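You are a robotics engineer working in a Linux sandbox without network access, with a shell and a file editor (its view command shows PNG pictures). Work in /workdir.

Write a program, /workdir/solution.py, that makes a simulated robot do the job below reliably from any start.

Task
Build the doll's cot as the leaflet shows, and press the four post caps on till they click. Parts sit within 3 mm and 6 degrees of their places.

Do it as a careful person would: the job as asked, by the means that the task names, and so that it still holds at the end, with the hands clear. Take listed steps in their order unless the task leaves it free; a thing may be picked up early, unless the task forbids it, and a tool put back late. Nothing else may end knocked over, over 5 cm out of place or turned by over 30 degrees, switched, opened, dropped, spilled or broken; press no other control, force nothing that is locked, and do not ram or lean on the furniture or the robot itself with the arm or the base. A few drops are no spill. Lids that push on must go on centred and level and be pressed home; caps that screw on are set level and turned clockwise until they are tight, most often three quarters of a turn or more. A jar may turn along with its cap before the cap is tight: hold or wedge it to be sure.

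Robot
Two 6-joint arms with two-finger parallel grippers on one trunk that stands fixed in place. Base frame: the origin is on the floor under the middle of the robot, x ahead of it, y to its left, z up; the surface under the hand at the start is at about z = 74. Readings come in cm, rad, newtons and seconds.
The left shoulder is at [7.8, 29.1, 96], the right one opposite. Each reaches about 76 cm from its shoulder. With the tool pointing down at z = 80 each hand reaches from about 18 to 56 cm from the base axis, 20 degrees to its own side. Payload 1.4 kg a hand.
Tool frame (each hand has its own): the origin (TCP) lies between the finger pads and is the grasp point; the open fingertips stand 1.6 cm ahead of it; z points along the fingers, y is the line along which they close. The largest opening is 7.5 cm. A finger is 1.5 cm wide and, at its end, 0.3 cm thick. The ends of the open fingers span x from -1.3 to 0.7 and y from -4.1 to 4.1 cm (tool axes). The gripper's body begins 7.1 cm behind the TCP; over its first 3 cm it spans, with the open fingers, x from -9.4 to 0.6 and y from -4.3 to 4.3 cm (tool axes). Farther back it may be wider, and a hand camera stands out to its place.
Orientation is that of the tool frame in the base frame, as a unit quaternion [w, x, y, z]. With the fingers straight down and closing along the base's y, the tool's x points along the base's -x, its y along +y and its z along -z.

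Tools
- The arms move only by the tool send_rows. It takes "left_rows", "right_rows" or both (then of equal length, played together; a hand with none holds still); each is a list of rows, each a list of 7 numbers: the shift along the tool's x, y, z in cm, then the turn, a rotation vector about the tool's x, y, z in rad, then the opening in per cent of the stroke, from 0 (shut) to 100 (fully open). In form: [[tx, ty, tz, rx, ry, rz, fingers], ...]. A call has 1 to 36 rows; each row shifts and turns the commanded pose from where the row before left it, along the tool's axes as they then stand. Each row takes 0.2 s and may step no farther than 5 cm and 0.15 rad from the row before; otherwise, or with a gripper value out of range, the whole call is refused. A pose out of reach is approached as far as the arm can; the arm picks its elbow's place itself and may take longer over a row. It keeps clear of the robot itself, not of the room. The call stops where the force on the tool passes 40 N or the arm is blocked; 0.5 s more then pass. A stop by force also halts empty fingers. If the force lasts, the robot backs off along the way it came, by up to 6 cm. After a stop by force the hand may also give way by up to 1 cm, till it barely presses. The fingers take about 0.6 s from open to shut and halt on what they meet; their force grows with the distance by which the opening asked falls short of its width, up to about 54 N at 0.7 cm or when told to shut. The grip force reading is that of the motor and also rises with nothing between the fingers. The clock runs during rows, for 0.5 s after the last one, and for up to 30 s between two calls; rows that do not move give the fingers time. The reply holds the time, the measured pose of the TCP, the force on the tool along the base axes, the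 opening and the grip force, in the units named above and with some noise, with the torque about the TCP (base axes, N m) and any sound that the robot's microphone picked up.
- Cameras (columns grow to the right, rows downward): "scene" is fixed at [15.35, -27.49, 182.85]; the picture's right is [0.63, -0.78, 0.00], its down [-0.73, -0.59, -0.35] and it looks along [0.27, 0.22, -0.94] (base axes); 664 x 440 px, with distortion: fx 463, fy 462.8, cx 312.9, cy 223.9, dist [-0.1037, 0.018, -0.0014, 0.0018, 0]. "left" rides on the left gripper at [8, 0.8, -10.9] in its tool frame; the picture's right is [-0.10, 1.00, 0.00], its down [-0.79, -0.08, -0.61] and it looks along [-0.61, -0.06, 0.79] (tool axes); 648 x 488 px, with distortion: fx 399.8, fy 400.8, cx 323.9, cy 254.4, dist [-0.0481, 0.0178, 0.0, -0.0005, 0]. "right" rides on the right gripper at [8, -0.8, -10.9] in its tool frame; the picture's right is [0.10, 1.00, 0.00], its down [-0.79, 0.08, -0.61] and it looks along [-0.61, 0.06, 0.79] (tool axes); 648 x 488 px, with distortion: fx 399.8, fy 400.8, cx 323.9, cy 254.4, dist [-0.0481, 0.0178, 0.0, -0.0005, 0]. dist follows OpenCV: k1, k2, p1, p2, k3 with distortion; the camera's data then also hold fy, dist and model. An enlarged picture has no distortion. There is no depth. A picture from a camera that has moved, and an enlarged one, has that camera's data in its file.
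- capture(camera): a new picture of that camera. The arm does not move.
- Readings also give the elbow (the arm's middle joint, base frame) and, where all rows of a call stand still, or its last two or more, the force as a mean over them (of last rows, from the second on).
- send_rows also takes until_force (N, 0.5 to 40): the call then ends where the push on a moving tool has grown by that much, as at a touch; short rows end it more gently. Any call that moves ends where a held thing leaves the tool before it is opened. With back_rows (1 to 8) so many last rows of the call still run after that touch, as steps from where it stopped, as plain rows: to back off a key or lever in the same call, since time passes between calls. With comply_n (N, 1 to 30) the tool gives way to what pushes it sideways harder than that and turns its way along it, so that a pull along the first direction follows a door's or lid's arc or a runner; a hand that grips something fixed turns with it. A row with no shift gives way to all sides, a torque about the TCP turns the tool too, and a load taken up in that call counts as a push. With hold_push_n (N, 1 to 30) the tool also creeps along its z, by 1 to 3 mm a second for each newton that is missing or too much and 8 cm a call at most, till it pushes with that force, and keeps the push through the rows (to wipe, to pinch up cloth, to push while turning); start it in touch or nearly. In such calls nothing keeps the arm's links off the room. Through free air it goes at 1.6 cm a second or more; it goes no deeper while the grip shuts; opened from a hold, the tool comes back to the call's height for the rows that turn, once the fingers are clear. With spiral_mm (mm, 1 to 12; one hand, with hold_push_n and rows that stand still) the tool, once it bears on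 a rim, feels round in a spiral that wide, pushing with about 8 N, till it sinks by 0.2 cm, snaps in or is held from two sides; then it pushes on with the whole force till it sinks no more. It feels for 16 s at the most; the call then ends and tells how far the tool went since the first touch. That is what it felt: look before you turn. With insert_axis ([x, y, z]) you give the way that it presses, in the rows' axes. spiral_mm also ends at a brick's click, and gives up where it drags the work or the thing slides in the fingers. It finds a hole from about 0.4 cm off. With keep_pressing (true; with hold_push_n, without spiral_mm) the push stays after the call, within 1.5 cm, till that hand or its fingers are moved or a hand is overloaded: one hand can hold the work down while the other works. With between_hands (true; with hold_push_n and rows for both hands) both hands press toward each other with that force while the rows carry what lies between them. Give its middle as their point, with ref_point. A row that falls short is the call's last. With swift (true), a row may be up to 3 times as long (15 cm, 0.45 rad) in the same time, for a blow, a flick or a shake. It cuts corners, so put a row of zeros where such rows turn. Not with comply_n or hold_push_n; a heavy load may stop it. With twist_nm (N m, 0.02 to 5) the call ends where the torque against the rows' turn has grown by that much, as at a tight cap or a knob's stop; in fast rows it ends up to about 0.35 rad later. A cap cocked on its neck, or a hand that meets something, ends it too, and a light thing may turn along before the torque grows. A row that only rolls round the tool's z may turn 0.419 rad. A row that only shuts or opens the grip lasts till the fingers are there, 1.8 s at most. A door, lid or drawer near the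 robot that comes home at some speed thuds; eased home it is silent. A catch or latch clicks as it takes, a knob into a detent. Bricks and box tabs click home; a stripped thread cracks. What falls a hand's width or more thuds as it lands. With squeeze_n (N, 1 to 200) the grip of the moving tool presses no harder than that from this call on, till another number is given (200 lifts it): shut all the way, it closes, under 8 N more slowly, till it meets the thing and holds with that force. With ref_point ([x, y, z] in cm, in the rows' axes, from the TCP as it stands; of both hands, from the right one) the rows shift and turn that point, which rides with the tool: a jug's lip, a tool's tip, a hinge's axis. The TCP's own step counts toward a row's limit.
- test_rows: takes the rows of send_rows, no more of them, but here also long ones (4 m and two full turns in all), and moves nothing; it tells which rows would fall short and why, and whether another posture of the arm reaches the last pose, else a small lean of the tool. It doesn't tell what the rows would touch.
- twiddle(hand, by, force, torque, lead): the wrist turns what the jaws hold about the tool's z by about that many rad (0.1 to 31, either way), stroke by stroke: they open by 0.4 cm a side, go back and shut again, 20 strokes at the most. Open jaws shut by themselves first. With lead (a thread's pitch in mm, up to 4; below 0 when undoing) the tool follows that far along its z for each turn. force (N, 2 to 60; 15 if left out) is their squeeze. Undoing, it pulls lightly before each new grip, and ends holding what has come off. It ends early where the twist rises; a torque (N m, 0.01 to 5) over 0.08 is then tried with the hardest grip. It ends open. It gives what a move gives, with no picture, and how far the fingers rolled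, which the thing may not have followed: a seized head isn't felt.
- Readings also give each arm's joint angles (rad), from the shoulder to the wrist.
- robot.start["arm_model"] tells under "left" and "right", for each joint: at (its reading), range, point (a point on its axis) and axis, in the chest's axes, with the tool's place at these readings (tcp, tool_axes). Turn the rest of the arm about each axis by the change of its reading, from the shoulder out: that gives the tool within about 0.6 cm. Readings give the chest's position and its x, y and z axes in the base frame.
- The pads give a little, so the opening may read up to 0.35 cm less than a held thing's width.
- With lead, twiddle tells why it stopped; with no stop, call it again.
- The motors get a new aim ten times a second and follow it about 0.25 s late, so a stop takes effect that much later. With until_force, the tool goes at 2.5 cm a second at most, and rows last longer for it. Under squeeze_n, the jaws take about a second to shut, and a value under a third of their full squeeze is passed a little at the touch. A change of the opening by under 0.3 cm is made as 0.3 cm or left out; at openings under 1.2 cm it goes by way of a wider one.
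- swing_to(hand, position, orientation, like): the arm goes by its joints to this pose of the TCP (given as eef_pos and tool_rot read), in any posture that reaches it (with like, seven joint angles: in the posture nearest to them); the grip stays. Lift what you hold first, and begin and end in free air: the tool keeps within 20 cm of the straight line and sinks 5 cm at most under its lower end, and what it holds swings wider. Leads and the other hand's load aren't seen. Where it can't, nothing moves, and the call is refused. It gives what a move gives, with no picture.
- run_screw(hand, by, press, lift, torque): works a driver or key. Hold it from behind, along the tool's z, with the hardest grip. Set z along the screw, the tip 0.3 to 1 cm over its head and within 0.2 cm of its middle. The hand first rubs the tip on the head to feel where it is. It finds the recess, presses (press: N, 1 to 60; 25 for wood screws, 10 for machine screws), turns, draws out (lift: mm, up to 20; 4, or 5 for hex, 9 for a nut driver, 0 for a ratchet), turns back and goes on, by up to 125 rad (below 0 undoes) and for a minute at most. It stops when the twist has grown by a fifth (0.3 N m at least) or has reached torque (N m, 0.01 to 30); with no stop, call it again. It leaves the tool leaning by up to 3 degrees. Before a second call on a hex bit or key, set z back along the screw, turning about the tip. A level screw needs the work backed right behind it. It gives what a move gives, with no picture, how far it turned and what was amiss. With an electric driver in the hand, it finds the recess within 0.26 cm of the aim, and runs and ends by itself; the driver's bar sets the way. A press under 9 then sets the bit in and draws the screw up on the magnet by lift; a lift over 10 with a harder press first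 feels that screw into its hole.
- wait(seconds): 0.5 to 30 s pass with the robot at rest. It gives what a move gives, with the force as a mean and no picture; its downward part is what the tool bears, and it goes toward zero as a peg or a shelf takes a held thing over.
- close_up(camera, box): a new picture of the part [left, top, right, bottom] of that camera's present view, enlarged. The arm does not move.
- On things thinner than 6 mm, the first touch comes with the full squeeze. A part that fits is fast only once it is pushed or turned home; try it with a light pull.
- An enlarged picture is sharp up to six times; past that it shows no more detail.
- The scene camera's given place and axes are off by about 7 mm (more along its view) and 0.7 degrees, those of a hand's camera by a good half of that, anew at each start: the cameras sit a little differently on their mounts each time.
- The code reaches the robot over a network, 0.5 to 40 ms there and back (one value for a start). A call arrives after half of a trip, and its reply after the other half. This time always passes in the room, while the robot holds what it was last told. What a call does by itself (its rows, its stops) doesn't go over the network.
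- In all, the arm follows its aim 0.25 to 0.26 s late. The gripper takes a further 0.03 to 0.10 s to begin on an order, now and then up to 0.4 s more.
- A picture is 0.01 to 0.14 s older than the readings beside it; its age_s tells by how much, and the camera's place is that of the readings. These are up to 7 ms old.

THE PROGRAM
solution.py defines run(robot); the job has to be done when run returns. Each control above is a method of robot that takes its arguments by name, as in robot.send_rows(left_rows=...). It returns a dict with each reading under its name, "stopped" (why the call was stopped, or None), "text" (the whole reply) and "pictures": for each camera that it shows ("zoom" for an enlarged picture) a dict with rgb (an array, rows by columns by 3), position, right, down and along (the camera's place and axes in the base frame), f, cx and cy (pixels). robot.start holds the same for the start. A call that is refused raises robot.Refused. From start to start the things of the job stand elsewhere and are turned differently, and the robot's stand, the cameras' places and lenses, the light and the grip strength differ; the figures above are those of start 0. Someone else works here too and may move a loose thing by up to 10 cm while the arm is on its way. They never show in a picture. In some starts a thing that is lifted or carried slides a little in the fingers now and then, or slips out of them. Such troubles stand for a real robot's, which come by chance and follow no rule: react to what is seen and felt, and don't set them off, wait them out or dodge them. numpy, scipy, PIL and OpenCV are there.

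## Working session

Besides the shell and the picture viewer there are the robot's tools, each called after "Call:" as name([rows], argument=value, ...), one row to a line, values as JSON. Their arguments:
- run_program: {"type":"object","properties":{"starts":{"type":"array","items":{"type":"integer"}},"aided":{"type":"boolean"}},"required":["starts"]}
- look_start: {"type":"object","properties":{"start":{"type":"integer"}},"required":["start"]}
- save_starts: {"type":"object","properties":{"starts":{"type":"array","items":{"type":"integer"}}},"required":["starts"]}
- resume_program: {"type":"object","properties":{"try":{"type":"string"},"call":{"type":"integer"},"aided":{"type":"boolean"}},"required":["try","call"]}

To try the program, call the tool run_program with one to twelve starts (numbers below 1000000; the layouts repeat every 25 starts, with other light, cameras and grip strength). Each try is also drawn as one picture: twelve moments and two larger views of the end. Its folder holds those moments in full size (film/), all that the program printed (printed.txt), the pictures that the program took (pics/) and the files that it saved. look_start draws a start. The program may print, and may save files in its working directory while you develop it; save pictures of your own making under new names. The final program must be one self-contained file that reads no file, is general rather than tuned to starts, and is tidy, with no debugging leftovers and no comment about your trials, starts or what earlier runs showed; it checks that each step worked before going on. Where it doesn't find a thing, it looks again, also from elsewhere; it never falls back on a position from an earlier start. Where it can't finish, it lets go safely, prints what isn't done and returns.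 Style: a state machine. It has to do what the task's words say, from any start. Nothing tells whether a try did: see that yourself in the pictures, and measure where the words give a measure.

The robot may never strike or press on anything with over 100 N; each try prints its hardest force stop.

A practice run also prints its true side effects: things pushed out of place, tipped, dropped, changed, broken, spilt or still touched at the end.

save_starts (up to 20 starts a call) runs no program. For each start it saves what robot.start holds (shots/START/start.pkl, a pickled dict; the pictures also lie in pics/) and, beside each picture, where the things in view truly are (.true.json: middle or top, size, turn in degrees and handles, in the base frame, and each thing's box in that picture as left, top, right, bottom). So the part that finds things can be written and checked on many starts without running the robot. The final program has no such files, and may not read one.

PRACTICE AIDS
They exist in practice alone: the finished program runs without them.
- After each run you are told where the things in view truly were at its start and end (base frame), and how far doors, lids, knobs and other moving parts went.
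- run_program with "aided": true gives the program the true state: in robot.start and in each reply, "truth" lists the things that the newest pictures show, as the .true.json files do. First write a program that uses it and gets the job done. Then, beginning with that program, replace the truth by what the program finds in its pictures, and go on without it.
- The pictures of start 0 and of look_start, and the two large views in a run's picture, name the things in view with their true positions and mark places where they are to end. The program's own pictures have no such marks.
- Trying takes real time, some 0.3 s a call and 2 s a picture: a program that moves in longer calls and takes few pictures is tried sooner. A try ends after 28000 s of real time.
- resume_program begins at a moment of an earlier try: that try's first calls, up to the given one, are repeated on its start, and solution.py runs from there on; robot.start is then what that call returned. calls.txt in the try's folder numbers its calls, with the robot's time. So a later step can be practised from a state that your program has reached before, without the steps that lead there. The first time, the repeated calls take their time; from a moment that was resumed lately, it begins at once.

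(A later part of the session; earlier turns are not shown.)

```bash
cd /workdir && wc -l src/*.py && cat src/c_parts.py
```

```text
   189 src/a_geom.py
    79 src/b_solid.py
   213 src/c_parts.py
   245 src/d_pic.py
   126 src/e_calib.py
   181 src/f_arm.py
   330 src/g_sight.py
    89 src/h_route.py
   249 src/i_plan.py
   375 src/j_planner.py
   116 src/l_moves.py
   550 src/m_job.py
  2742 total


# ---------------------------------------------------------------- the kit

TABLE = 74.0
BOTH = (-1, 1)
POST_X, POST_Y, POST_TOP, PIN_TOP, RAIL_TOP = 11.9, 6.4, 13.5, 16.0, 5.0
HOLES_X = (-6.9, -2.3, 2.3, 6.9)
TENON = 1.2


def block(xs, ys, zs, rounding=0.0):
    """The room that a piece takes: its middle, its half sizes, and a radius round its upright edges."""
    spans = np.array([xs, ys, zs], float)
    return np.r_[spans.mean(1), abs(spans[:, 1] - spans[:, 0]) / 2, rounding]


def column(x, y, zs, radius):
    return block((x, x), (y, y), zs, radius)


class Kind:
    """A sort of thing: how it looks and the room it takes. Its origin is under its middle."""

    def __init__(self, name, material, solids, blocks, symmetry=math.pi):
        self.name, self.material, self.body, self.symmetry = name, material, Body(solids), symmetry
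        self.blocks = np.array(blocks)
        self.half = abs(self.body.corners).max(0)[:2]
        self.height = self.body.corners[:, 2].max()


def frame_kind():
    solids, blocks = [], []
    for s in BOTH:
        side, end = ((-10.9, 10.9), (s * 5.3, s * 7.5), (3, RAIL_TOP)), ((s * 10.8, s * 13), (-5.4, 5.4), (3, RAIL_TOP))
        solids += [box(*side, WOOD), box(*end, WOOD), box((-10.9, 10.9), (s * 4.3, s * 5.3), (3, 3.8), WOOD)]
        blocks += [block(*side), block(*end), block((-10.9, 10.9), (s * 4.3, s * 5.3), (3, 4.5))]
    for sx, sy in itertools.product(BOTH, BOTH):
        x, y, wide = sx * POST_X, sy * POST_Y, (sx * 10.8, sx * 13)
        solids += [box(wide, (sy * 5.3, sy * 7.5), (0, RAIL_TOP), WOOD),
                   box(wide, (sy * 5.83, sy * 7.5), (RAIL_TOP, POST_TOP), WOOD),
                   round_solid(x, y, [(0.4, POST_TOP), (0.4, PIN_TOP - 0.15), (0.25, PIN_TOP)], WOOD)]
        solids += [box((x + k * 0.37, x + k * 1.1), (sy * 5.3, sy * 5.83), (RAIL_TOP, POST_TOP), WOOD) for k in BOTH]
        solids += [box((sx * a, sx * b), (sy * 4.3, sy * 5.3), (3.8, 4.5), WOOD)
                   for a, b in ((1.87, 4.93), (8.67, 10.8))]
        solids += [hole(sx * h, y, RAIL_TOP, 0.4) for h in HOLES_X[2:]]
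        blocks += [block(wide, (sy * 5.3, sy * 7.5), (0, POST_TOP)), column(x, y, (POST_TOP, PIN_TOP), 0.4)]
    return Kind("frame", WOOD, solids, blocks)


def board_kind(name, material, side, top):
    def height(y):
        return top - (top - side) * (y / 5.75) ** 2

    outline = [(-5.75, 0), (5.75, 0)] + [(y, height(y)) for y in np.linspace(-5.75, 5.75, 13)]
    blocks = [block((-0.3, 0.3), (-y, y), (0, height(y - 1.0))) for y in (5.75, 4.4, 2.6)]
    return Kind(name, material, [Solid([(0.3 * s, y, z) for s in BOTH for y, z in outline], material)], blocks)


def plain_kind(name, material, x, y, height, extra=()):
    spans = (-x, x), (-y, y), (0, height)
    return Kind(name, material, [box(*spans, material), *extra], [block(*spans)])


FRAME = frame_kind()
PLOT = plain_kind("plot", WOOD, 13.0, 7.5, PIN_TOP)
SLAT = plain_kind("slat", BLUE, 1.8, 5.2, 1.0)
RAIL = plain_kind("top rail", WOOD, 13.0, 1.1, 1.4, [hole(x, 0, 1.4, 0.42) for x in (-POST_X, *HOLES_X, POST_X)])
HEADBOARD = board_kind("headboard", PINK, 7.85, 10.8)
FOOTBOARD = board_kind("footboard", GREEN, 6.05, 7.85)
SPINDLE = Kind("spindle", WHITE,
               [round_solid(0, 0, profile, WHITE, pitch=0.2) for profile in
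                ([(0.25, 0), (0.4, 0.15), (0.4, TENON)], [(0.62, TENON), (0.62, 9.65)],
                 [(0.4, 9.65), (0.4, 10.55), (0.25, 10.7)])],
               [column(0, 0, (0, 10.7), 0.62)], symmetry=0.0)
CAP = Kind("post cap", YELLOW,
           [round_solid(0, 0, [(1.15, 0), (1.15, 1.52), (0.93, 2.09), (0.41, 2.4)], YELLOW, pitch=0.15)],
           [column(0, 0, (0, 2.4), 1.15)], symmetry=0.0)
STAND = plain_kind("spindle stand", BROWN, 4.69, 8.91, 2.5)
RACK = plain_kind("board rack", BROWN, 6.0, 4.0, 2.6)
SHEET = [apply(turn(y=0.53), (x, y, z)) for x in (0, 0.3) for y in (-21, 21) for z in (0.2, 30)]
LEAFLET = Kind("leaflet", WHITE, [Solid(SHEET, WHITE)],
               [block((0.586 * z - 0.3, 16), (-21, 21), (z, z + 2)) for z in range(0, 26, 2)], symmetry=2 * math.pi)
STAND_PLACES = [shift(x, y, 1.3) for x in (-2.5, 2.5) for y in (-6.75, -2.25, 2.25, 6.75)]
RACK_PLACES = {HEADBOARD: shift(-3.8, 0, 0.8), FOOTBOARD: shift(3.8, 0, 0.8)}

# ---------------------------------------------------------------- the hand

FULL_OPENING = 7.5
MOUNT = {"left": from_vec([8.0, 0.8, -10.9, -0.498, -0.548, 1.604]),
         "right": from_vec([8.0, -0.8, -10.9, -0.532, -0.484, 1.415])}
# Sections of a finger: z, front x, back x, and outer and inner y from the pad's face.
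FINGER_SECTIONS = np.array([(1.6, 0.45, -0.34, 0.22, 0.0), (1.5, 0.62, -0.75, 0.265, 0.0),
                            (-1.04, 0.55, -2.82, 0.766, 0.056),
                            (-4.2, 0.62, -5.86, 2.01, 0.31), (-7.1, 0.62, -9.4, 2.4, 0.45)])
# Where the back of a finger juts out beyond those sections.
HEEL = ((-5.6, -4.7), (-6.5, -5.3), (-7.4, -5.8), (-8.3, -6.2))


def finger_body(side):
    rings = [[(x, side * y, z) for x in (front, back) for y in (outer, inner)]
             for z, front, back, outer, inner in FINGER_SECTIONS]
    return [Solid(rings[i] + rings[i + 1], METAL, drawn=i < 3, pitch=0.12) for i in range(4)]


FINGERS = {side: Body(finger_body(side)) for side in BOTH}
PALM = Body([box((-9.4, 0.6), (-4.3, 4.3), (-10, -6.4), METAL, drawn=False)])


def hand_scene(mount, opening):
    """The fingers and the palm as their own camera sees them."""
    tool = inv(mount)
    return [(FINGERS[side], tool @ shift(y=side * opening / 2)) for side in BOTH] + [(PALM, tool)]


def finger_balls():
    """Balls (x, y, z, radius) that fill the finger on the +y side of a shut hand."""
    balls, z = [], 1.48
    while z > -7:
        front, back, outer, inner = (np.interp(-z, -FINGER_SECTIONS[:, 0], FINGER_SECTIONS[:, k]) for k in range(1, 5))
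        radius = (outer - inner) / 2
        pitch = max(0.5, 1.3 * radius)
        balls += [(x, inner + radius, z, radius)
                  for x in np.linspace(front - radius, back + radius, 1 + int((front - back) / pitch))]
        z -= pitch
    return np.array(balls + [(x, 1.45, z, 1.0) for x, z in HEEL])


FINGER_BALLS = finger_balls()
PALM_BALLS = np.array([(x, y, -7.75, 0.85) for x in np.linspace(-8.6, -0.2, 8) for y in np.linspace(-3.55, 3.55, 6)]
                      + [(-7.9, y, -9.6, 1.6) for y in (-1, 1)]
                      + [(-4.4, 0, z, r) for z, r in ((-9.8, 3.2), (-12, 3.4), (-15, 3.6), (-18, 4.5), (-23, 4.5))]
                      + [(x, 0, -12, 1.3) for x in (0.5, 2.5, 4.5, 6.5)])


def hand_balls(hand, opening):
    finger = FINGER_BALLS + [0, opening / 2, 0, 0]
    return np.vstack([finger, finger * [1, -1, 1, 1], PALM_BALLS, np.r_[apply(MOUNT[hand], (0, 0, -1.2)), 2.1]])


def guarded(balls):
    """The balls of a hand that the robot keeps clear of its own body: not those of the fingers' backs."""
    return balls[(balls[:, 0] > -0.7) | (balls[:, 2] < -7.1)]


def skin_balls(kind, place):
    """Points about 1.2 cm apart on the faces of a kind's blocks, as balls."""
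    balls = []
    for x, y, z, *half, rounding in kind.blocks:
        half[2] = max(half[2] - rounding, 0.0)
        grid = np.array(list(itertools.product(*(np.linspace(-h, h, 1 + math.ceil(2 * h / 1.2)) for h in half))))
        skin = grid[(abs(grid) > np.array(half) - 1e-6).any(1)]
        balls.append(np.c_[apply(place, skin + [x, y, z]), np.full(len(skin), rounding)])
    return np.vstack(balls)


# ---------------------------------------------------------------- things and the room between them

TRUNK = Kind("trunk", METAL, [box((-10, 16), (-43.2, 43.2), (5.5, 12), METAL, drawn=False)],
             [block((-10, 8), (-38, 38), (0, 27)), block((0, 17.0), (-44, 44), (5, 6.5)),
              block((0, 15.5), (-43, 43), (5.5, 12)), *(column(6, 30 * s, (0, 27), 9.0) for s in BOTH)])
HAND = Kind("hand", METAL, PALM.solids,
            [block((-0.9 * (2.2 - z), 0.7), (-5, 5), (z, z + 1)) for z in np.arange(-5, 1)]
            + [block((-12, 3), (-8, 8), (-12, -4.5)), column(-4.4, 0, (-30, -12), 7.5),
               block((0, 13), (-5.5, 5.5), (-16.5, -7))])
FOREARM_TUBE = Kind("forearm", METAL, PALM.solids, [column(0, 0, (-6, FOREARM + 6), 8.0)])


class Thing:
    """Something of a kind, placed in the room or on a parent (a thing or a hand). It may be `slack` off its place."""

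    def __init__(self, kind, place=None, parent=None, slack=0.0):
        self.kind, self.place, self.parent, self.slack = kind, place, parent, slack

    @property
    def pose(self):
        return self.place if self.parent is None else self.parent.pose @ self.place

    @property
    def root(self):
        """The thing that it stands on or in, else itself."""
        return self.parent if isinstance(self.parent, Thing) else self


BODY = [Thing(TRUNK, shift(z=TABLE))]


def clearance(poses, balls, things, enough=4.0):
    """For each of some poses, the least gap between the balls that ride with it and the things, up to `enough`."""
    poses = np.reshape(poses, (-1, 4, 4))
    points = (balls[:, :3] @ poses[:, :3, :3].transpose(0, 2, 1) + poses[:, None, :3, 3]).reshape(-1, 3)
    radii, gaps = np.tile(balls[:, 3], len(poses)), np.full(len(points), float(enough))
    for thing in things:
        T, blocks = thing.pose, thing.kind.blocks
        outer = blocks[:, 3:6] + blocks[:, 6:] * [1, 1, 0]
        low, high = (blocks[:, :3] - outer).min(0), (blocks[:, :3] + outer).max(0)
        middle, half = apply(T, (low + high) / 2), abs(T[:3, :3]) @ (high - low) / 2
        near = np.flatnonzero(abs(points[:, 0] - middle[0]) - radii < half[0] + enough)
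        for axis in (1, 2):
            near = near[abs(points[near, axis] - middle[axis]) - radii[near] < half[axis] + enough]
        if len(near):
            local = (points[near] - T[:3, 3]) @ T[:3, :3]
            for piece in blocks:
                x, y, z = (abs(local - piece[:3]) - piece[3:6]).T
                side = np.hypot(np.maximum(x, 0), np.maximum(y, 0)) + np.minimum(np.maximum(x, y), 0) - piece[6]
                gap = np.hypot(np.maximum(side, 0), np.maximum(z, 0)) + np.minimum(np.maximum(side, z), 0)
                gaps[near] = np.minimum(gaps[near], gap - radii[near] - thing.slack)
    return gaps.reshape(len(poses), len(balls)).min(1)


def height_over_table(poses, balls):
    poses = np.reshape(poses, (-1, 4, 4))
    return (poses[:, 2, :3] @ balls[:, :3].T + poses[:, 2, 3:] - balls[:, 3]).min(1) - TABLE
```

```bash
cd /workdir && cat src/i_plan.py src/j_planner.py
```

```text
# ---------------------------------------------------------------- grasps and places

LEAST_GAP = 0.12  # between a hand and what it passes on its way straight up or down
HALF_TURNS, ALL_ROUND = (0.0, math.pi), np.arange(16) * math.pi / 8
ACROSS = math.pi / 2


class Slot:
    """A part's place in the frame. On its way down the part enters a guide at each of the heights `entries`."""

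    def __init__(self, kinds, x, y, z, *entries):
        self.kinds, self.place, self.entries = kinds, shift(x, y, z), entries
        self.heights = np.linspace(0, entries[0] + 1.5, 2 + int(entries[0] / 2))


BOARDS = (HEADBOARD, FOOTBOARD)
STEPS = [[Slot((SLAT,), x, 0, 3.8, 1.2, 0.75) for x in (-6.8, 0, 6.8)],
         [Slot(BOARDS, s * POST_X, 0, RAIL_TOP, PIN_TOP - RAIL_TOP, POST_TOP - RAIL_TOP) for s in BOTH],
         [Slot((SPINDLE,), x, s * POST_Y, RAIL_TOP - TENON, TENON) for s in BOTH for x in HOLES_X],
         [Slot((RAIL,), 0, s * POST_Y, POST_TOP, PIN_TOP - POST_TOP) for s in BOTH],
         [Slot((CAP,), sx * POST_X, sy * POST_Y, 14.9, PIN_TOP - 14.9) for sx in BOTH for sy in BOTH]]
SLOTS = [slot for step in STEPS for slot in step]


def built(site, step, but=None, slack=0.0):
    """The cot at a site as it is when a step is done."""
    slots = SLOTS[:SLOTS.index(step[-1]) + 1]
    parts = [Thing(slot.kinds[0], site @ slot.place, slack=slack) for slot in slots if slot is not but]
    return [Thing(FRAME, site, slack=slack)] + parts


class Grasps:
    """The ways to hold a kind of thing: poses[shape, turn] is the tool's pose in the thing's axes.

    A shape is (place, heading, pitch, width, cost); the turns are those that leave the thing as it was.
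    """

    def __init__(self, shapes, turns, lift, spare):
        self.poses = np.array([[turn(z=t) @ tool_pose(*shape[:3]) for t in turns] for shape in shapes])
        self.pitches, self.widths, self.costs = np.array([shape[2:] for shape in shapes]).T
        self.heights, self.spare = np.linspace(0, lift, 3), spare


def tip_drop(pitch):
    """How far the fingertips reach below the TCP."""
    return max(z * math.cos(pitch) + max(front * math.sin(pitch), back * math.sin(pitch))
               for z, front, back, _, _ in FINGER_SECTIONS[:2])


def board_grasps(kind):
    profile = kind.body.corners[kind.body.corners[:, 2] > 1]
    tops = {y: profile[abs(profile[:, 1] - y).argmin(), 2] for y in (0, -1.9, -3.8, -4.8, 1.9)}
    return Grasps([((0, y, top - 0.75), ACROSS, p, 0.6,
                    0.08 * abs(y) + max(y, 0) + 0.5 * abs(p - 0.3) + 5 * max(p - 0.9, 0))
                   for y, top in tops.items() for p in np.arange(0, 1.26, 0.05)], HALF_TURNS, 4.0, 0.9)


def lifted(poses, height):
    """Poses straight above; but a tool that leans backwards, as under the robot's edge, withdraws along its fingers."""
    along = poses[..., :3, 2] / np.minimum(poses[..., 2, 2:3], -0.5)
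    return moved(poses, height * np.where(poses[..., 2, :1] > 0.25, along, (0, 0, 1)))


PITCHES, BACKWARDS = np.arange(0, 0.8, 0.15), (-0.75, -0.6, -0.3)
GRASPS = {
    SLAT: Grasps([((0, -y, 0.15 + tip_drop(p)), ACROSS, p, 3.6, cost + p)
                  for y, cost in ((0, 0), (1.5, 0.15), (3, 0.3), (4.4, 1.5)) for p in (*PITCHES, 0.5, 0.55, 0.84)]
                 + [((0, y, 0.15 + tip_drop(p)), ACROSS, p, 3.6, 2 + 0.3 * y - p)
                    for y in (0, 2, 4) for p in BACKWARDS], HALF_TURNS, 4.0, 0.8),
    RAIL: Grasps([((-x, 0, 0.2 + tip_drop(p)), 0, p, 2.2, 0.15 * x + p + 6 * (x > 5))
                  for x in (0, 2.3, 4.6, 9.4, 11.5) for p in PITCHES]
                 + [((x, 0, 0.2 + tip_drop(p)), 0, p, 2.2, 2 + 0.15 * x - p + 6 * (x > 5))
                    for x in (0, 2.3, 4.6, 7.6, 9.4) for p in BACKWARDS], HALF_TURNS, 4.0, 0.8),
    HEADBOARD: board_grasps(HEADBOARD),
    FOOTBOARD: board_grasps(FOOTBOARD),
    SPINDLE: Grasps([((0, 0, 9.0 - 1.5 * p), 0, p, 1.24, 1.5 * p) for p in np.arange(0, 0.95, 0.15)],
                    ALL_ROUND, 3.5, 0.8),
    CAP: Grasps([((-0.8 * math.sin(p), 0, 0.3 + tip_drop(p)), 0, p, 2.3, 1.5 * abs(p) + (p < 0))
                 for p in (*BACKWARDS, *PITCHES, 0.68)], np.arange(24) * math.pi / 12, 4.0, 0.9),
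    FRAME: Grasps([((x, s * 5.9, 2.65 + tip_drop(p)), 0, p, 3.2, 0.3 * x) for s in BOTH
                   for x, p in ((0.4, 0.0), (1.4, 0.1), (3.6, 0.3), (5.2, 0.45), (6.2, 0.55), (6.8, 0.65))],
                  HALF_TURNS, 6.0, 0.9)}
RELEASE = 0.45  # how far each finger backs off to let go
PASSING_COST, RELAY_COST, AWKWARD, HOPELESS = 8.0, 8.0, 11.0, 100.0
FINGERTIPS = np.array([(x, y, 1.6) for x in FINGER_SECTIONS[0, 1:3] for y in (-0.22, 0.22)])


class Dip:
    """How a part goes in between two guides: cocked, with one corner first, set `inset` clear of its guide's end.

    Then that corner is drawn home and the other one swayed down: `sway` has the first corner's depth and shift,
    and the part's roll and yaw about it. The corner nearer to the arm leads, or for a grasp in the middle the
    `far` one.
    """

    def __init__(self, half, inset, sway, far=False):
        self.half, self.inset, self.roll, self.far = half, inset, sway[0][2], far
        self.sway = np.vstack([np.linspace(a, b, 4, endpoint=False) for a, b in zip(sway, sway[1:])])

    def corners(self, grasp):
        """The two corners, the leading one first."""
        side = 1 if (grasp[1, 0] < 0) != (self.far and abs(grasp[1, 3]) < 0.8) else -1
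        return np.array([(0, s * self.half, 0) for s in BOTH]) * side

    def cocked(self, grasp, x, y, roll, yaw=0.0):
        first = self.corners(grasp)[0]
        inward = -np.sign(first[1])
        return shift(*first + (x, inward * y, 0)) @ turn(x=inward * roll) @ turn(z=yaw) @ shift(*-first)


DIPS = dict.fromkeys(BOARDS, Dip(5.75, 0.1, [
    (-0.5, -0.3, 0.05, 0), (-0.6, -0.3, 0.045, 0.03), (-0.65, -0.3, 0.04, 0),
    (-0.7, -0.3, 0.035, -0.03), (-0.8, -0.2, 0.03, 0), (-0.9, -0.1, 0.015, 0)]))
DIPS[SLAT] = Dip(5.2, 0.3, [
    (-0.55, 0.0, 0.12, 0), (-0.65, -0.35, 0.11, 0), (-0.7, -0.35, 0.06, 0),
    (-0.75, -0.25, 0.045, 0.03), (-0.75, -0.2, 0.03, -0.03), (-0.8, -0.1, 0.0, 0)], far=True)
COCKED = {kind: np.array([[way.cocked(grasp, 0, 0, way.roll) for grasp in turns] for turns in GRASPS[kind].poses])
          for kind, way in DIPS.items()}


class Hooks:
    """Poses of the shut hand with its fingertips just behind an edge of a flat part, with `spots` and `normals`."""

    def __init__(self, kind, count):
        (x, y), poses, spots, normals = kind.half, [], [], []
        shares = np.linspace(-1, 1, count) * (1 - 1.9 / max(x, y))
        edges = [(0, x, y * share) for share in (shares if y > x else [0])]
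        edges += [(ACROSS, y, x * share) for share in (shares if x > y else [0])]
        for (facing, out, along), half_turn in itertools.product(edges, HALF_TURNS):
            edge = turn(z=facing + half_turn) @ shift(out, along, kind.height)
            for swerve, lean, roll in itertools.product(np.linspace(-1.2, 1.2, 9), (0.3, 0.55, 0.75, 0.9, 1.0),
                                                        np.arange(-2, 3) * math.pi / 4):
                T = tool_pose((0, 0, 0), swerve, lean) @ turn(z=roll)
                tips, run = apply(T, FINGERTIPS), 0.5 / math.tan(1.38 - lean)
                tip = np.array([0.45 + run * math.cos(swerve), run * math.sin(swerve), -0.5])
                poses.append(edge @ moved(T, tip - [tips[:, 0].min(), tips[:, 1].mean(), tips[:, 2].min()]))
                spots.append(edge[:3, 3])
                normals.append(edge[:3, 0])
        self.poses, self.spots, self.normals = np.array(poses)[:, None], np.array(spots), np.array(normals)


HOOKS = {SLAT: Hooks(SLAT, 3), RAIL: Hooks(RAIL, 7)}


def pinch_costs(room_left, least, scale):
    """Costs that rise steeply as the room for errors runs out."""
    share = scale / np.maximum(room_left, least)
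    return np.where(room_left > least, share + share ** 2, np.inf)


def reach_costs(arm, poses, heights):
    """How awkward each pose and the way straight up from it is for an arm; infinite where it is out of reach."""
    q = arm.solve(np.array([lifted(poses, height) for height in (heights[0], heights[-1])]))
    return pinch_costs(room(q).min(0), LEAST_ROOM, 1.7) + 0.1 * q[0, ..., 5] ** 2 + arm.shyness(q[0])


def gap_costs(hand, poses, heights, openings, things, wanted=True):
    """How tight the room for the hand is at poses[shape, turn] and on the way up; infinite where it would touch."""
    gap, wanted = np.zeros(poses.shape[:2]), np.broadcast_to(wanted, poses.shape[:2])
    for opening in np.unique(openings):
        some, balls = wanted & (openings == opening)[:, None], hand_balls(hand, opening)
        if some.any():
            stack = [lifted(poses[some], height) for height in heights]
            least = np.minimum(clearance(stack, balls, things, 2.0), clearance(stack, guarded(balls), BODY, 2.0))
            gap[some] = least.reshape(len(heights), -1).min(0) * (height_over_table(poses[some], balls) > 0)
    return pinch_costs(gap, LEAST_GAP, 0.55)


def grasp_costs(arm, kind, place, things, heights=None):
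    """The cost of each grasp of a thing at this place: to take it, or with `heights` to put it there."""
    grasps = GRASPS[kind]
    openings = grasps.widths + 2 * (grasps.spare if heights is None else RELEASE)
    poses = raised(place, max(TABLE - place[..., 2, 3].min(), 0)) @ grasps.poses
    heights = grasps.heights if heights is None else heights
    costs = reach_costs(arm, poses, heights)
    costs = costs + gap_costs(arm.hand, poses, heights, openings, things, np.isfinite(costs))
    # Fingers that lean backwards lie low over the table, where they could meet a neighbour as they shut.
    low = np.isfinite(costs) & (grasps.pitches[:, None] < 0)
    return costs + np.where(low, gap_costs(arm.hand, poses, (0,), grasps.widths, things, low) / 4, 0)


@functools.cache
def fitting_costs(hand, kind, slot):
    """How tight each grasp is at a slot when the rest of its step is in place."""
    site, grasps, step = shift(50, 0, TABLE), GRASPS[kind], next(step for step in STEPS if slot in step)
    return gap_costs(hand, site @ slot.place @ grasps.poses, slot.heights, grasps.widths + 2 * RELEASE,
                     built(site, step, slot))


@functools.cache
def passing_costs(kind):
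    """The cost of passing a board from each shape of grasp to each other one: the hands have to lean apart."""
    grasps = GRASPS[kind]
    back = np.array([(np.interp(-z, -FINGER_SECTIONS[:, 0], FINGER_SECTIONS[:, 2]), 0, z, 1)
                     for z in np.linspace(1.6, -12, 28)])
    backs = (back @ grasps.poses.swapaxes(-1, -2))[..., 1:3]
    gap = np.array([np.linalg.norm(own[:, None, None] - backs[:, 1], axis=-1).min((0, 2)) for own in backs[:, 0]])
    leans = np.add.outer(grasps.pitches, grasps.pitches)
    apart = -np.add.outer(grasps.poses[:, 0, 1, 3], grasps.poses[:, 0, 1, 3])
    return np.where((apart > np.maximum(3.7, 17 * (1.62 - leans))) & (gap > 1.8), PASSING_COST, np.inf)


def only(costs, shape, turn):
    """Costs that allow just one grasp."""
    costs = np.full_like(costs, np.inf)
    costs[shape, turn] = 0
    return costs


def differs(A, B, distance, angle):
    change = to_vec(inv(A) @ B)
    return norm(change[:3]) > distance or norm(change[3:]) > angle


def flat_places(xs, ys, height, yaws):
    return np.array([flat(x, y, height, yaw) for x, y, yaw in itertools.product(xs, ys, yaws)])


class Errand:
    """The best way for an arm to take a thing and put it somewhere, from the costs of the grasps at both ends.

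    `target` is where the thing ends: in the frame's axes if it goes into a slot, else in the room's.
    There the other arm takes it over if the errand has a `sequel`.
    """

    def __init__(self, arm, thing, taking, putting, target, slot=None):
        grasps = GRASPS[thing.kind]
        costs = grasps.costs + taking.min(1) + putting.min(1)
        shape = costs.argmin()
        self.arm, self.thing, self.slot, self.cost, self.sequel = arm, thing, slot, costs[shape], None
        self.grasp = grasps.poses[shape, taking[shape].argmin()]
        self.target = target @ grasps.poses[shape, putting[shape].argmin()] @ inv(self.grasp)
        self.width, self.spare, self.lift = grasps.widths[shape], grasps.spare, grasps.heights[-1]


class Drag:
    """A plan to hook a flat part with the fingertips and draw it along the table to `target`."""

    width, spare, lift, slot, sequel = 0.0, 0.0, 4.0, None, None

    def __init__(self, arm, thing, grasp, target, cost):
        self.arm, self.thing, self.grasp, self.target, self.cost = arm, thing, grasp, target, cost


def cheapest(errands):
    return min((errand for errand in errands if errand and np.isfinite(errand.cost)), key=lambda errand: errand.cost,
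               default=None)


# ---------------------------------------------------------------- what to do next

LOOSE = (SLAT, RAIL, CAP)
FOOTPRINT = np.array([(x, y, z, 1.6) for x in np.linspace(-POST_X, POST_X, 9) for y in np.linspace(-POST_Y, POST_Y, 5)
                      for z in (1, 6, 14)])
MEETINGS = flat_places(range(24, 45, 5), range(-12, 13, 6), 0, np.arange(24) * math.pi / 12)
MEETING_HEIGHTS, BACK_OFF = (87, 91, 95), 6.0


def matched(costs):
    """The rows and columns of the cheapest one-to-one pairs, and their costs."""
    costs = np.minimum(costs, HOPELESS)
    rows, columns = optimize.linear_sum_assignment(costs)
    return rows, columns, costs[rows, columns]


def step_of(part):
    return next(step for step in STEPS if part.kind in step[0].kinds)


class Planner:
    """Picks the next errand. Parts that cannot be taken when their turn comes are laid handy first,
    and the frame is moved to another `site` if some slot cannot be reached where it stands."""

    def __init__(self, arms, sight):
        self.arms, self.sight, self.frame = arms, sight, sight.frame
        self.filled, self.site, self.weighed, self.ground = {}, None, None, np.zeros((0, 2))
        self.setbacks, self.dice = 0, np.random.default_rng(0)

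    def open_slots(self, step):
        return [slot for slot in step if slot not in self.filled]

    def open_steps(self):
        return [step for step in STEPS if self.open_slots(step)]

    def spare(self, step):
        return [thing for thing in self.sight.known(but=self.filled.values()) if thing.kind in step[0].kinds]

    def standing(self, but=None):
        return [thing for thing in self.sight.known(but=[but]) if not isinstance(thing.root.parent, Arm)]

    def left_over(self, step, but=None):
        """What stands round the cot when a step begins."""
        used = [kind for earlier in STEPS[:STEPS.index(step)] for kind in earlier[0].kinds]
        return [thing for thing in self.standing(but) if thing.root is not self.frame and thing.kind not in used]

    def later(self, site, step, part):
        """What may stand round a part when its turn comes."""
        return self.left_over(step, part) + built(site, step, slack=0.5)

    def note_ground(self):
< truncated lines 303-387 >
...e]
            return costs.min(2)

        parts = self.spare(step)
        supplies = [self.supply(part, [thing for thing in self.left_over(step, part) if thing.kind not in LOOSE])[1]
                    for part in parts]
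        fits = [{kind: np.stack([fit(arm, kind, slot) for arm in self.arms.values()], 1) for kind in slot.kinds}
                for slot in self.open_slots(step)]
        costs = self.totals(parts, supplies, fits)
        return np.array([matched(costs[..., k])[2].sum() for k in range(len(sites))]) if parts else 0.0

    # ---- errands

    def in_the_way(self, site):
        return [thing for thing in self.standing()
                if thing.kind in LOOSE and thing.parent is None and clearance(site, FOOTPRINT, [thing])[0] < 1.2]

    def frame_errand(self, site):
        """Carries the frame to a site along a straight line."""
        things = [thing for thing in self.standing() if thing not in self.in_the_way(site)]
        others, there = [thing for thing in things if thing.root is not self.frame], self.cot_at(site)
        errands = []
        for arm in self.arms.values():
            errand = Errand(arm, self.frame, self.takings(arm, self.frame, things),
                            grasp_costs(arm, FRAME, site, others + there), site)
            way = [between(self.frame.pose, errand.target, share) for share in np.linspace(0, 1, 12)]
            way = raised(way, errand.lift)
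            if (np.isfinite(errand.cost) and clearance(way, FOOTPRINT, others).min() > 0.8
                    and room(arm.solve(way @ errand.grasp)).min() > LEAST_ROOM
                    and clearance(way @ errand.grasp, hand_balls(arm.hand, errand.width), others + BODY).min() > 0.8):
                errands.append(errand)
        return cheapest(errands)

    def outlook(self, site, stranded):
        """The costs of the rest of the job with the frame at a site."""
        costs = [cost for step in self.open_steps() for _, _, cost, _ in self.pairings(site, step)]
        for part in stranded:
            soon = [thing for thing in self.standing(part) if thing.root is not self.frame] + self.cot_at(site, 0.5)
            if part in self.in_the_way(site) or not any(self.takeable(part, things) or self.drag(part, things)
                                                        for things in (soon, self.later(site, step_of(part), part))):
                costs.append(HOPELESS)
        return costs

    def better_site(self):
        """Where the frame has to go for all parts and slots to be in reach, or None if it may as well stay."""
        here, stranded = self.frame.pose, self.stranded()
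        costs = self.outlook(here, stranded)
        if max(costs) < 0.8 * AWKWARD:
            return None
        fixed = [thing for thing in self.standing() if thing.kind not in LOOSE and thing.root is not self.frame]
        sites, gap = self.free_places(FRAME, 2.5, FOOTPRINT, fixed)
        turns = wrap(np.arctan2(sites[:, 1, 0], sites[:, 0, 0]) - yaw_of(here), math.pi)
        sites[:, :3, :3] = hinge(2, yaw_of(here) + turns)[:, :3, :3]
        effort = 0.15 * np.linalg.norm(sites[:, :3, 3] - here[:3, 3], axis=1) + 1.5 * abs(turns) + 8 / gap
        effort += sum(RELAY_COST / 2 * (clearance(sites, FOOTPRINT, [thing]) < 1.2)
                      for thing in self.standing() if thing.kind in LOOSE)
        guess = effort + sum(2 * (12 - clearance(sites, FOOTPRINT, [part], 12)) for part in stranded)
        guess += np.min([(reach_costs(arm, sites[:, None, None] @ GRASPS[FRAME].poses, (0,)).min(2)
                          + self.takings(arm, self.frame, fixed).min(1)).min(1) for arm in self.arms.values()], 0)
        near = np.argsort(guess)[:min(1200, np.isfinite(guess).sum())]
        near = near[np.argsort(guess[near] + sum(self.rough_costs(sites[near], step) for step in self.open_steps()))]
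        options = [(sum(costs) - 2, True, here)]
        for k in near[:300]:
            errand = all(differs(site, sites[k], 3.0, 0.3) for *_, site in options) and self.frame_errand(sites[k])
            if errand:
                costs = self.outlook(sites[k], stranded)
                options.append((sum(costs) + effort[k] / 2 + errand.cost, max(costs) >= HOPELESS, sites[k]))
            if len(options) > 30 or sum(not hopeless for _, hopeless, _ in options) > 5:
                break
        best = min(options, key=lambda option: option[0])
        return None if best is options[0] else best[2]

    def relay(self, part, step=None, slot=None, shunned=()):
        """Lays a part down nearby; for a slot, so that a hand can take it from there when its turn comes."""
        kind, grasps, things, arms = part.kind, GRASPS[part.kind], self.standing(but=part), list(self.arms.values())
        site = self.frame.pose if self.site is None else self.site
        spots, gap = self.free_places(kind, 3.0, skin_balls(kind, np.eye(4)),
                                      [*things, *shunned, Thing(PLOT, site), Thing(PLOT, self.frame.pose)])
        takings = [self.takings(arm, part, things) for arm in arms]
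        poses = spots[:, None, None] @ grasps.poses
        reach = np.stack([reach_costs(arm, poses, grasps.heights).min(2) for arm in arms], 1) + grasps.costs
        distances = np.linalg.norm(spots[:, :3, 3] - part.pose[:3, 3], axis=1)
        costs = (reach + np.min(takings, 2)).min((1, 2)) + 0.05 * distances + 6 / gap
        if slot:
            fits = self.fits(kind, site, step, slot, but=part)
            costs += (reach + fits).min((1, 2))
        for k in np.argsort(costs)[:min(40, np.isfinite(costs).sum())]:
            errand = cheapest(Errand(arm, part, taking, grasp_costs(arm, kind, spots[k], things), spots[k])
                              for arm, taking in zip(arms, takings))
            if errand and (not slot or (self.supply(Thing(kind, spots[k]), self.later(site, step, part))[0]
                                        + fits).min() < RELAY_COST):
                return errand
        return None

    def drag(self, part, things):
        """Draws a flat part to where it can be taken, or at least nearer."""
        if part.kind not in HOOKS:
            return None
        hooks, skin, drags = HOOKS[part.kind], skin_balls(part.kind, np.eye(4)), []
        poses, least = part.pose @ hooks.poses, min(clearance(part.pose, skin, things)[0] - 0.1, 0.8)

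        def hook_costs(arm, by, wanted):
            costs = np.where(wanted < HOPELESS, reach_costs(arm, moved(poses, by), (0, Drag.lift)), np.inf)
            return costs + gap_costs(arm.hand, moved(poses, by), (0, Drag.lift), np.zeros(len(poses)), things,
                                     np.isfinite(costs))

        def pulled(arm, costs, by):
            """The cheapest hook for a pull with room for the hand all along the way."""
            costs = (costs + 0.2 * hook_costs(arm, by, hook_costs(arm, by / 2, costs)))[:, 0]
            for k in np.argsort(costs)[:min(30, np.isfinite(costs).sum())]:
                way = [moved(poses[k, 0], share * by) for share in np.linspace(0, 1, 2 + int(2 * norm(by)))]
                if clearance(way, hand_balls(arm.hand, 0), things).min() > 0.4:
                    return Drag(arm, part, hooks.poses[k, 0], moved(part.pose, by), costs[k])
            return None

        for arm in self.arms.values():
            first, pulls = self.varied(0.5 * hook_costs(arm, (0, 0, 0), 0.0)) + 3 * poses[..., 2, 2], []
            if not np.isfinite(first).any():
                continue
            for swerve, length in itertools.product(np.linspace(-1.6, 1.6, 13), (4, 7, 10, 14, 19, 25)):
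                by = -apply(turn(z=azimuth(arm.hand, part.pose[:3, 3]) + swerve), (length, 0, 0))
                way = unit(by) @ part.pose[:3, :3]
                facing, lever = hooks.normals @ way, abs(np.cross(hooks.spots, way)[:, 2])
                costs = first + np.where(facing < -0.6, 3 * facing + 0.4 * lever, np.inf)[:, None]
                if (np.isfinite(costs).any() and self.on_table(part.kind, moved(part.pose, by)[None])[0]
                        and clearance([moved(part.pose, share * by) for share in np.linspace(0, 1, length)],
                                      skin, things).min() > least):
                    taking = min(grasp_costs(other, part.kind, moved(part.pose, by), things).min()
                                 for other in self.arms.values())
                    far = norm((part.pose[:3, 3] - shoulder(arm.hand))[:2]) > 32
                    taking = min(taking, AWKWARD if far and length * math.cos(swerve) > 3 else np.inf)
                    pulls.append((2 * taking + 0.2 * length + 0.5 * abs(swerve) + costs, by))
            pulls.sort(key=lambda pull: pull[0].min())
            drags += itertools.islice(filter(None, (pulled(arm, *pull) for pull in pulls)), 5)
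        return cheapest(drags)

    def making_room(self, part):
        """Lays aside a loose part that keeps the hands from another one and would not be gone in time."""
        for other in self.left_over(step_of(part), part):
            rest = [thing for thing in self.standing(part) if thing is not other]
            if other.kind in LOOSE and other.parent is None and self.takeable(part, rest):
                errand = self.relay(other, shunned=[Thing(near.kind, near.pose, slack=6) for near in (part, other)])
                if errand and self.takeable(part, rest + [Thing(other.kind, errand.target, slack=0.5)]):
                    return errand
        return None

    def handover(self, giver, part, slot):
        """One hand takes a board and passes it, high over the table, to the other, which sets it in."""
        grasps, things = GRASPS[part.kind], self.standing(but=part)
        taker = next(arm for arm in self.arms.values() if arm is not giver)
        taking = self.takings(giver, part, things)
        putting = self.puttings(taker, part.kind, self.frame.pose, slot, things)
        places = np.vstack([raised(MEETINGS, height) for height in MEETING_HEIGHTS])
        places = places[clearance(places, skin_balls(part.kind, np.eye(4)), things) > 3]

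        def meeting_costs(arm, poses):
            return sum(reach_costs(arm, places[:, None] @ (poses @ shift(z=-back)), (0,)) for back in (0, BACK_OFF)) / 2

        ends = (taking.min(1) + grasps.costs)[:, None] + passing_costs(part.kind) + putting.min(1) + grasps.costs
        givings, gettings = np.unravel_index(np.argsort(ends, axis=None)[:200:8], ends.shape)
        costs = ends[givings, gettings] + meeting_costs(giver, grasps.poses[givings, 0])
        costs += meeting_costs(taker, grasps.poses[gettings, 1])
        stops = [shift(), shift(z=-BACK_OFF)]
        for best in np.argsort(costs, axis=None)[:min(300, np.isfinite(costs).sum())]:
            k, pair = np.unravel_index(best, costs.shape)
            given, got = givings[pair], gettings[pair]
            if all(gaps(places[k] @ T @ stops, hand_balls(arm.hand, 4), things + BODY).min() > 2.5
                   for arm, T in ((giver, grasps.poses[given, 0]), (taker, grasps.poses[got, 1]))):
                errand = Errand(giver, part, taking, only(taking, given, 0), places[k])
                errand.sequel = Errand(taker, part, only(putting, got, 1), putting, slot.place, slot)
                errand.cost = costs[k, pair]
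                return errand
        return None

    def insertion(self, part, slot):
        things = self.standing(but=part)
        strays = [thing for thing in things if thing is not self.frame and thing not in self.filled.values()]
        if clearance([raised(self.frame.pose @ slot.place, height) for height in slot.heights],
                     skin_balls(part.kind, np.eye(4)), strays).min() < 0:
            return None
        errand = cheapest(Errand(arm, part, self.takings(arm, part, things),
                                 self.puttings(arm, part.kind, self.frame.pose, slot, things), slot.place, slot)
                          for arm in self.arms.values())
        if part.kind in BOARDS and (errand is None or errand.cost > PASSING_COST):
            return cheapest([errand] + [self.handover(arm, part, slot) for arm in self.arms.values()])
        return errand

    def preparation(self):
        """The next errand that has to come before the building, if there is one."""
        self.note_ground()
        for part in self.stranded():
            errand = self.drag(part, self.standing(part)) or self.making_room(part)
            if errand:
                return errand
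        if self.weighed is None or differs(self.weighed, self.frame.pose, 1.5, 0.15):
            self.site, self.weighed = self.better_site(), self.frame.pose
        site = self.frame.pose if self.site is None else self.site
        blocking = [] if self.site is None else self.in_the_way(site)
        for step in self.open_steps():
            if step[0].kinds[0] in LOOSE:
                for slot, part, cost, direct in self.pairings(site, step):
                    if part in blocking or not direct and cost < HOPELESS:
                        errand = self.relay(part, step, slot) or part in blocking and self.relay(part)
                        if errand:
                            return errand
        return None if self.site is None else self.frame_errand(site)

    def moving_on(self, slot, part):
        """A spindle gets to the other hand by way of a hole that can be filled again."""
        return cheapest(self.insertion(placed, slot) for hole, placed in self.filled.items()
                        if placed.kind is SPINDLE and self.insertion(part, hole))

    def next_insertion(self, held):
        """Far slots are filled first, as parts in the near ones could bar the way."""
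        step = self.open_steps()[0]
        pairs = [(slot, part) for slot, part, *_ in self.pairings(self.frame.pose, step)]
        pairs.sort(key=lambda pair: -apply(self.frame.pose, pair[0].place[:3, 3])[0])
        for slot, part in pairs + list(itertools.product(self.open_slots(step), self.spare(step))):
            if held in (None, part):
                errand = self.insertion(part, slot) or part.kind is SPINDLE and not held and self.moving_on(slot, part)
                if errand:
                    return errand
        return None

    def reconsider(self):
        """The frame's site is to be weighed anew, and now and then the parts that are due are to be looked for anew."""
        self.weighed = None
        for part in self.spare(self.open_steps()[0]):
            if part.parent is None and self.setbacks % 3 == 2:
                part.place = None

    def next_errand(self, held):
        if held is self.frame:
            return None
        if held:
            fitting = held in self.spare(self.open_steps()[0]) and not (held.kind in LOOSE and self.setbacks % 3 == 2)
            return fitting and self.next_insertion(held) or held.kind in LOOSE and self.relay(held) or None
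        return self.preparation() or self.next_insertion(None)
```

```bash
cd /workdir && sed -n 48,145p src/j_planner.py
```

```text
    def later(self, site, step, part):
        """What may stand round a part when its turn comes."""
        return self.left_over(step, part) + built(site, step, slack=0.5)

    def note_ground(self):
        """There is table wherever a thing has stood, and in between."""
        feet = [apply(thing.pose, thing.kind.body.corners[thing.kind.body.corners[:, 2] < 1])
                for thing in self.standing() if thing.parent is None]
        self.ground = np.vstack([self.ground, np.vstack(feet)[:, :2]])
        self.ground = self.ground[ConvexHull(self.ground).vertices]

    def on_table(self, kind, places):
        edges = ConvexHull(self.ground).equations
        corners = np.array([(sx * kind.half[0], sy * kind.half[1], 0, 1) for sx in BOTH for sy in BOTH])
        corners = corners @ places.transpose(0, 2, 1)
        return (corners[..., :2] @ edges[:, :2].T + edges[:, 2]).max((1, 2)) < (1.6 if kind in HOOKS else 0.5)

    def free_places(self, kind, pitch, balls, things):
        """Places on the table with room for a thing, and how much room there is."""
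        yaws = np.arange(0, max(kind.symmetry - 0.1, 0.1), math.pi / 12)
        places = flat_places(np.arange(22, 62, pitch), np.arange(-56, 30, pitch), TABLE, yaws)
        places = places[self.on_table(kind, places)]
        gap = clearance(places, balls, things, 6.0)
        return places[gap > 1.5], gap[gap > 1.5]

    # ---- costs

    def varied(self, costs):
        """After a setback, other ways than the best ones get a chance."""
        return costs + self.dice.uniform(0, min(self.setbacks, 3), costs.shape)

    def takings(self, arm, part, things):
        if isinstance(part.parent, Arm):
            apart = np.linalg.norm((GRASPS[part.kind].poses - inv(part.place)) * [10, 10, 10, 1], axis=(2, 3))
            return np.where((apart == apart.min()) & (part.parent is arm), 0.0, np.inf)
        return self.varied(grasp_costs(arm, part.kind, part.pose, things))

    def puttings(self, arm, kind, site, slot, things):
        costs = grasp_costs(arm, kind, site @ slot.place, things, slot.heights)
        if kind in DIPS:
            cocked, heights = site @ slot.place @ COCKED[kind], (slot.entries[1] - 0.6, slot.heights[-1])
            costs = np.maximum(costs, grasp_costs(arm, kind, cocked, things, heights))
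        return np.where(GRASPS[kind].pitches[:, None] < 0, np.inf, self.varied(costs))

    def cot_at(self, site, slack=0.0):
        """The frame and what is in it now, as they would stand at a site."""
        return [Thing(thing.kind, site @ inv(self.frame.pose) @ thing.pose, slack=slack)
                for thing in self.sight.group(self.frame)]

    def takeable(self, part, things):
        return any(grasp_costs(arm, part.kind, part.pose, things).min() < AWKWARD for arm in self.arms.values())

    def stranded(self):
        return [part for part in self.standing()
                if part.kind in LOOSE and part.parent is None and not self.takeable(part, self.standing(part))]

    def supply(self, part, things):
        """The cost of getting a part into each hand in each shape of grasp: at once, and by any means."""
        grasps = GRASPS[part.kind]
        direct = np.array([self.takings(arm, part, things).min(1) for arm in self.arms.values()]) + grasps.costs
        if part.kind in BOARDS:
            return direct, np.minimum(direct, (direct[::-1, :, None] + passing_costs(part.kind)).min(1) + grasps.costs)
        return direct, np.minimum(direct, RELAY_COST + grasps.costs)

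    def fits(self, kind, site, step, slot, but=None):
        """The cost of setting a part in, for each hand and each shape of grasp."""
        things = self.left_over(step, but) + built(site, step, slot)
        return np.array([self.puttings(arm, kind, site, slot, things).min(1) for arm in self.arms.values()])

    @staticmethod
    def totals(parts, supplies, fits):
        """The least cost of each part at each slot."""
        return np.array([[(supply + fit[part.kind]).min((1, 2)) for part, supply in zip(parts, supplies)]
                         for fit in fits])

    def pairings(self, site, step):
        """A part for each open slot: (slot, part, cost, whether it can go there at once), with the frame at a site."""
        slots, parts = self.open_slots(step), self.spare(step)
        supplies = [self.supply(part, self.later(site, step, part)) for part in parts]
        fits = [{kind: self.fits(kind, site, step, slot) for kind in slot.kinds} for slot in slots]
        costs = self.totals(parts, supplies, fits).reshape(len(slots), -1, 2)
        return [(slots[i], parts[j], cost, costs[i, j, 0] <= cost) for i, j, cost in zip(*matched(costs[..., 1]))]

    def rough_costs(self, sites, step):
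        """About what a step costs with the frame at each of many sites."""
        def fit(arm, kind, slot):
            tight = fitting_costs(arm.hand, kind, slot)
            costs, free = np.full((len(sites), *tight.shape), np.inf), np.isfinite(tight)
            poses = sites[:, None] @ (slot.place @ GRASPS[kind].poses[free])
            costs[:, free] = reach_costs(arm, poses, slot.heights) + tight[free]
            return costs.min(2)

        parts = self.spare(step)
        supplies = [self.supply(part, [thing for thing in self.left_over(step, part) if thing.kind not in LOOSE])[1]
                    for part in parts]
        fits = [{kind: np.stack([fit(arm, kind, slot) for arm in self.arms.values()], 1) for kind in slot.kinds}
                for slot in self.open_slots(step)]
```

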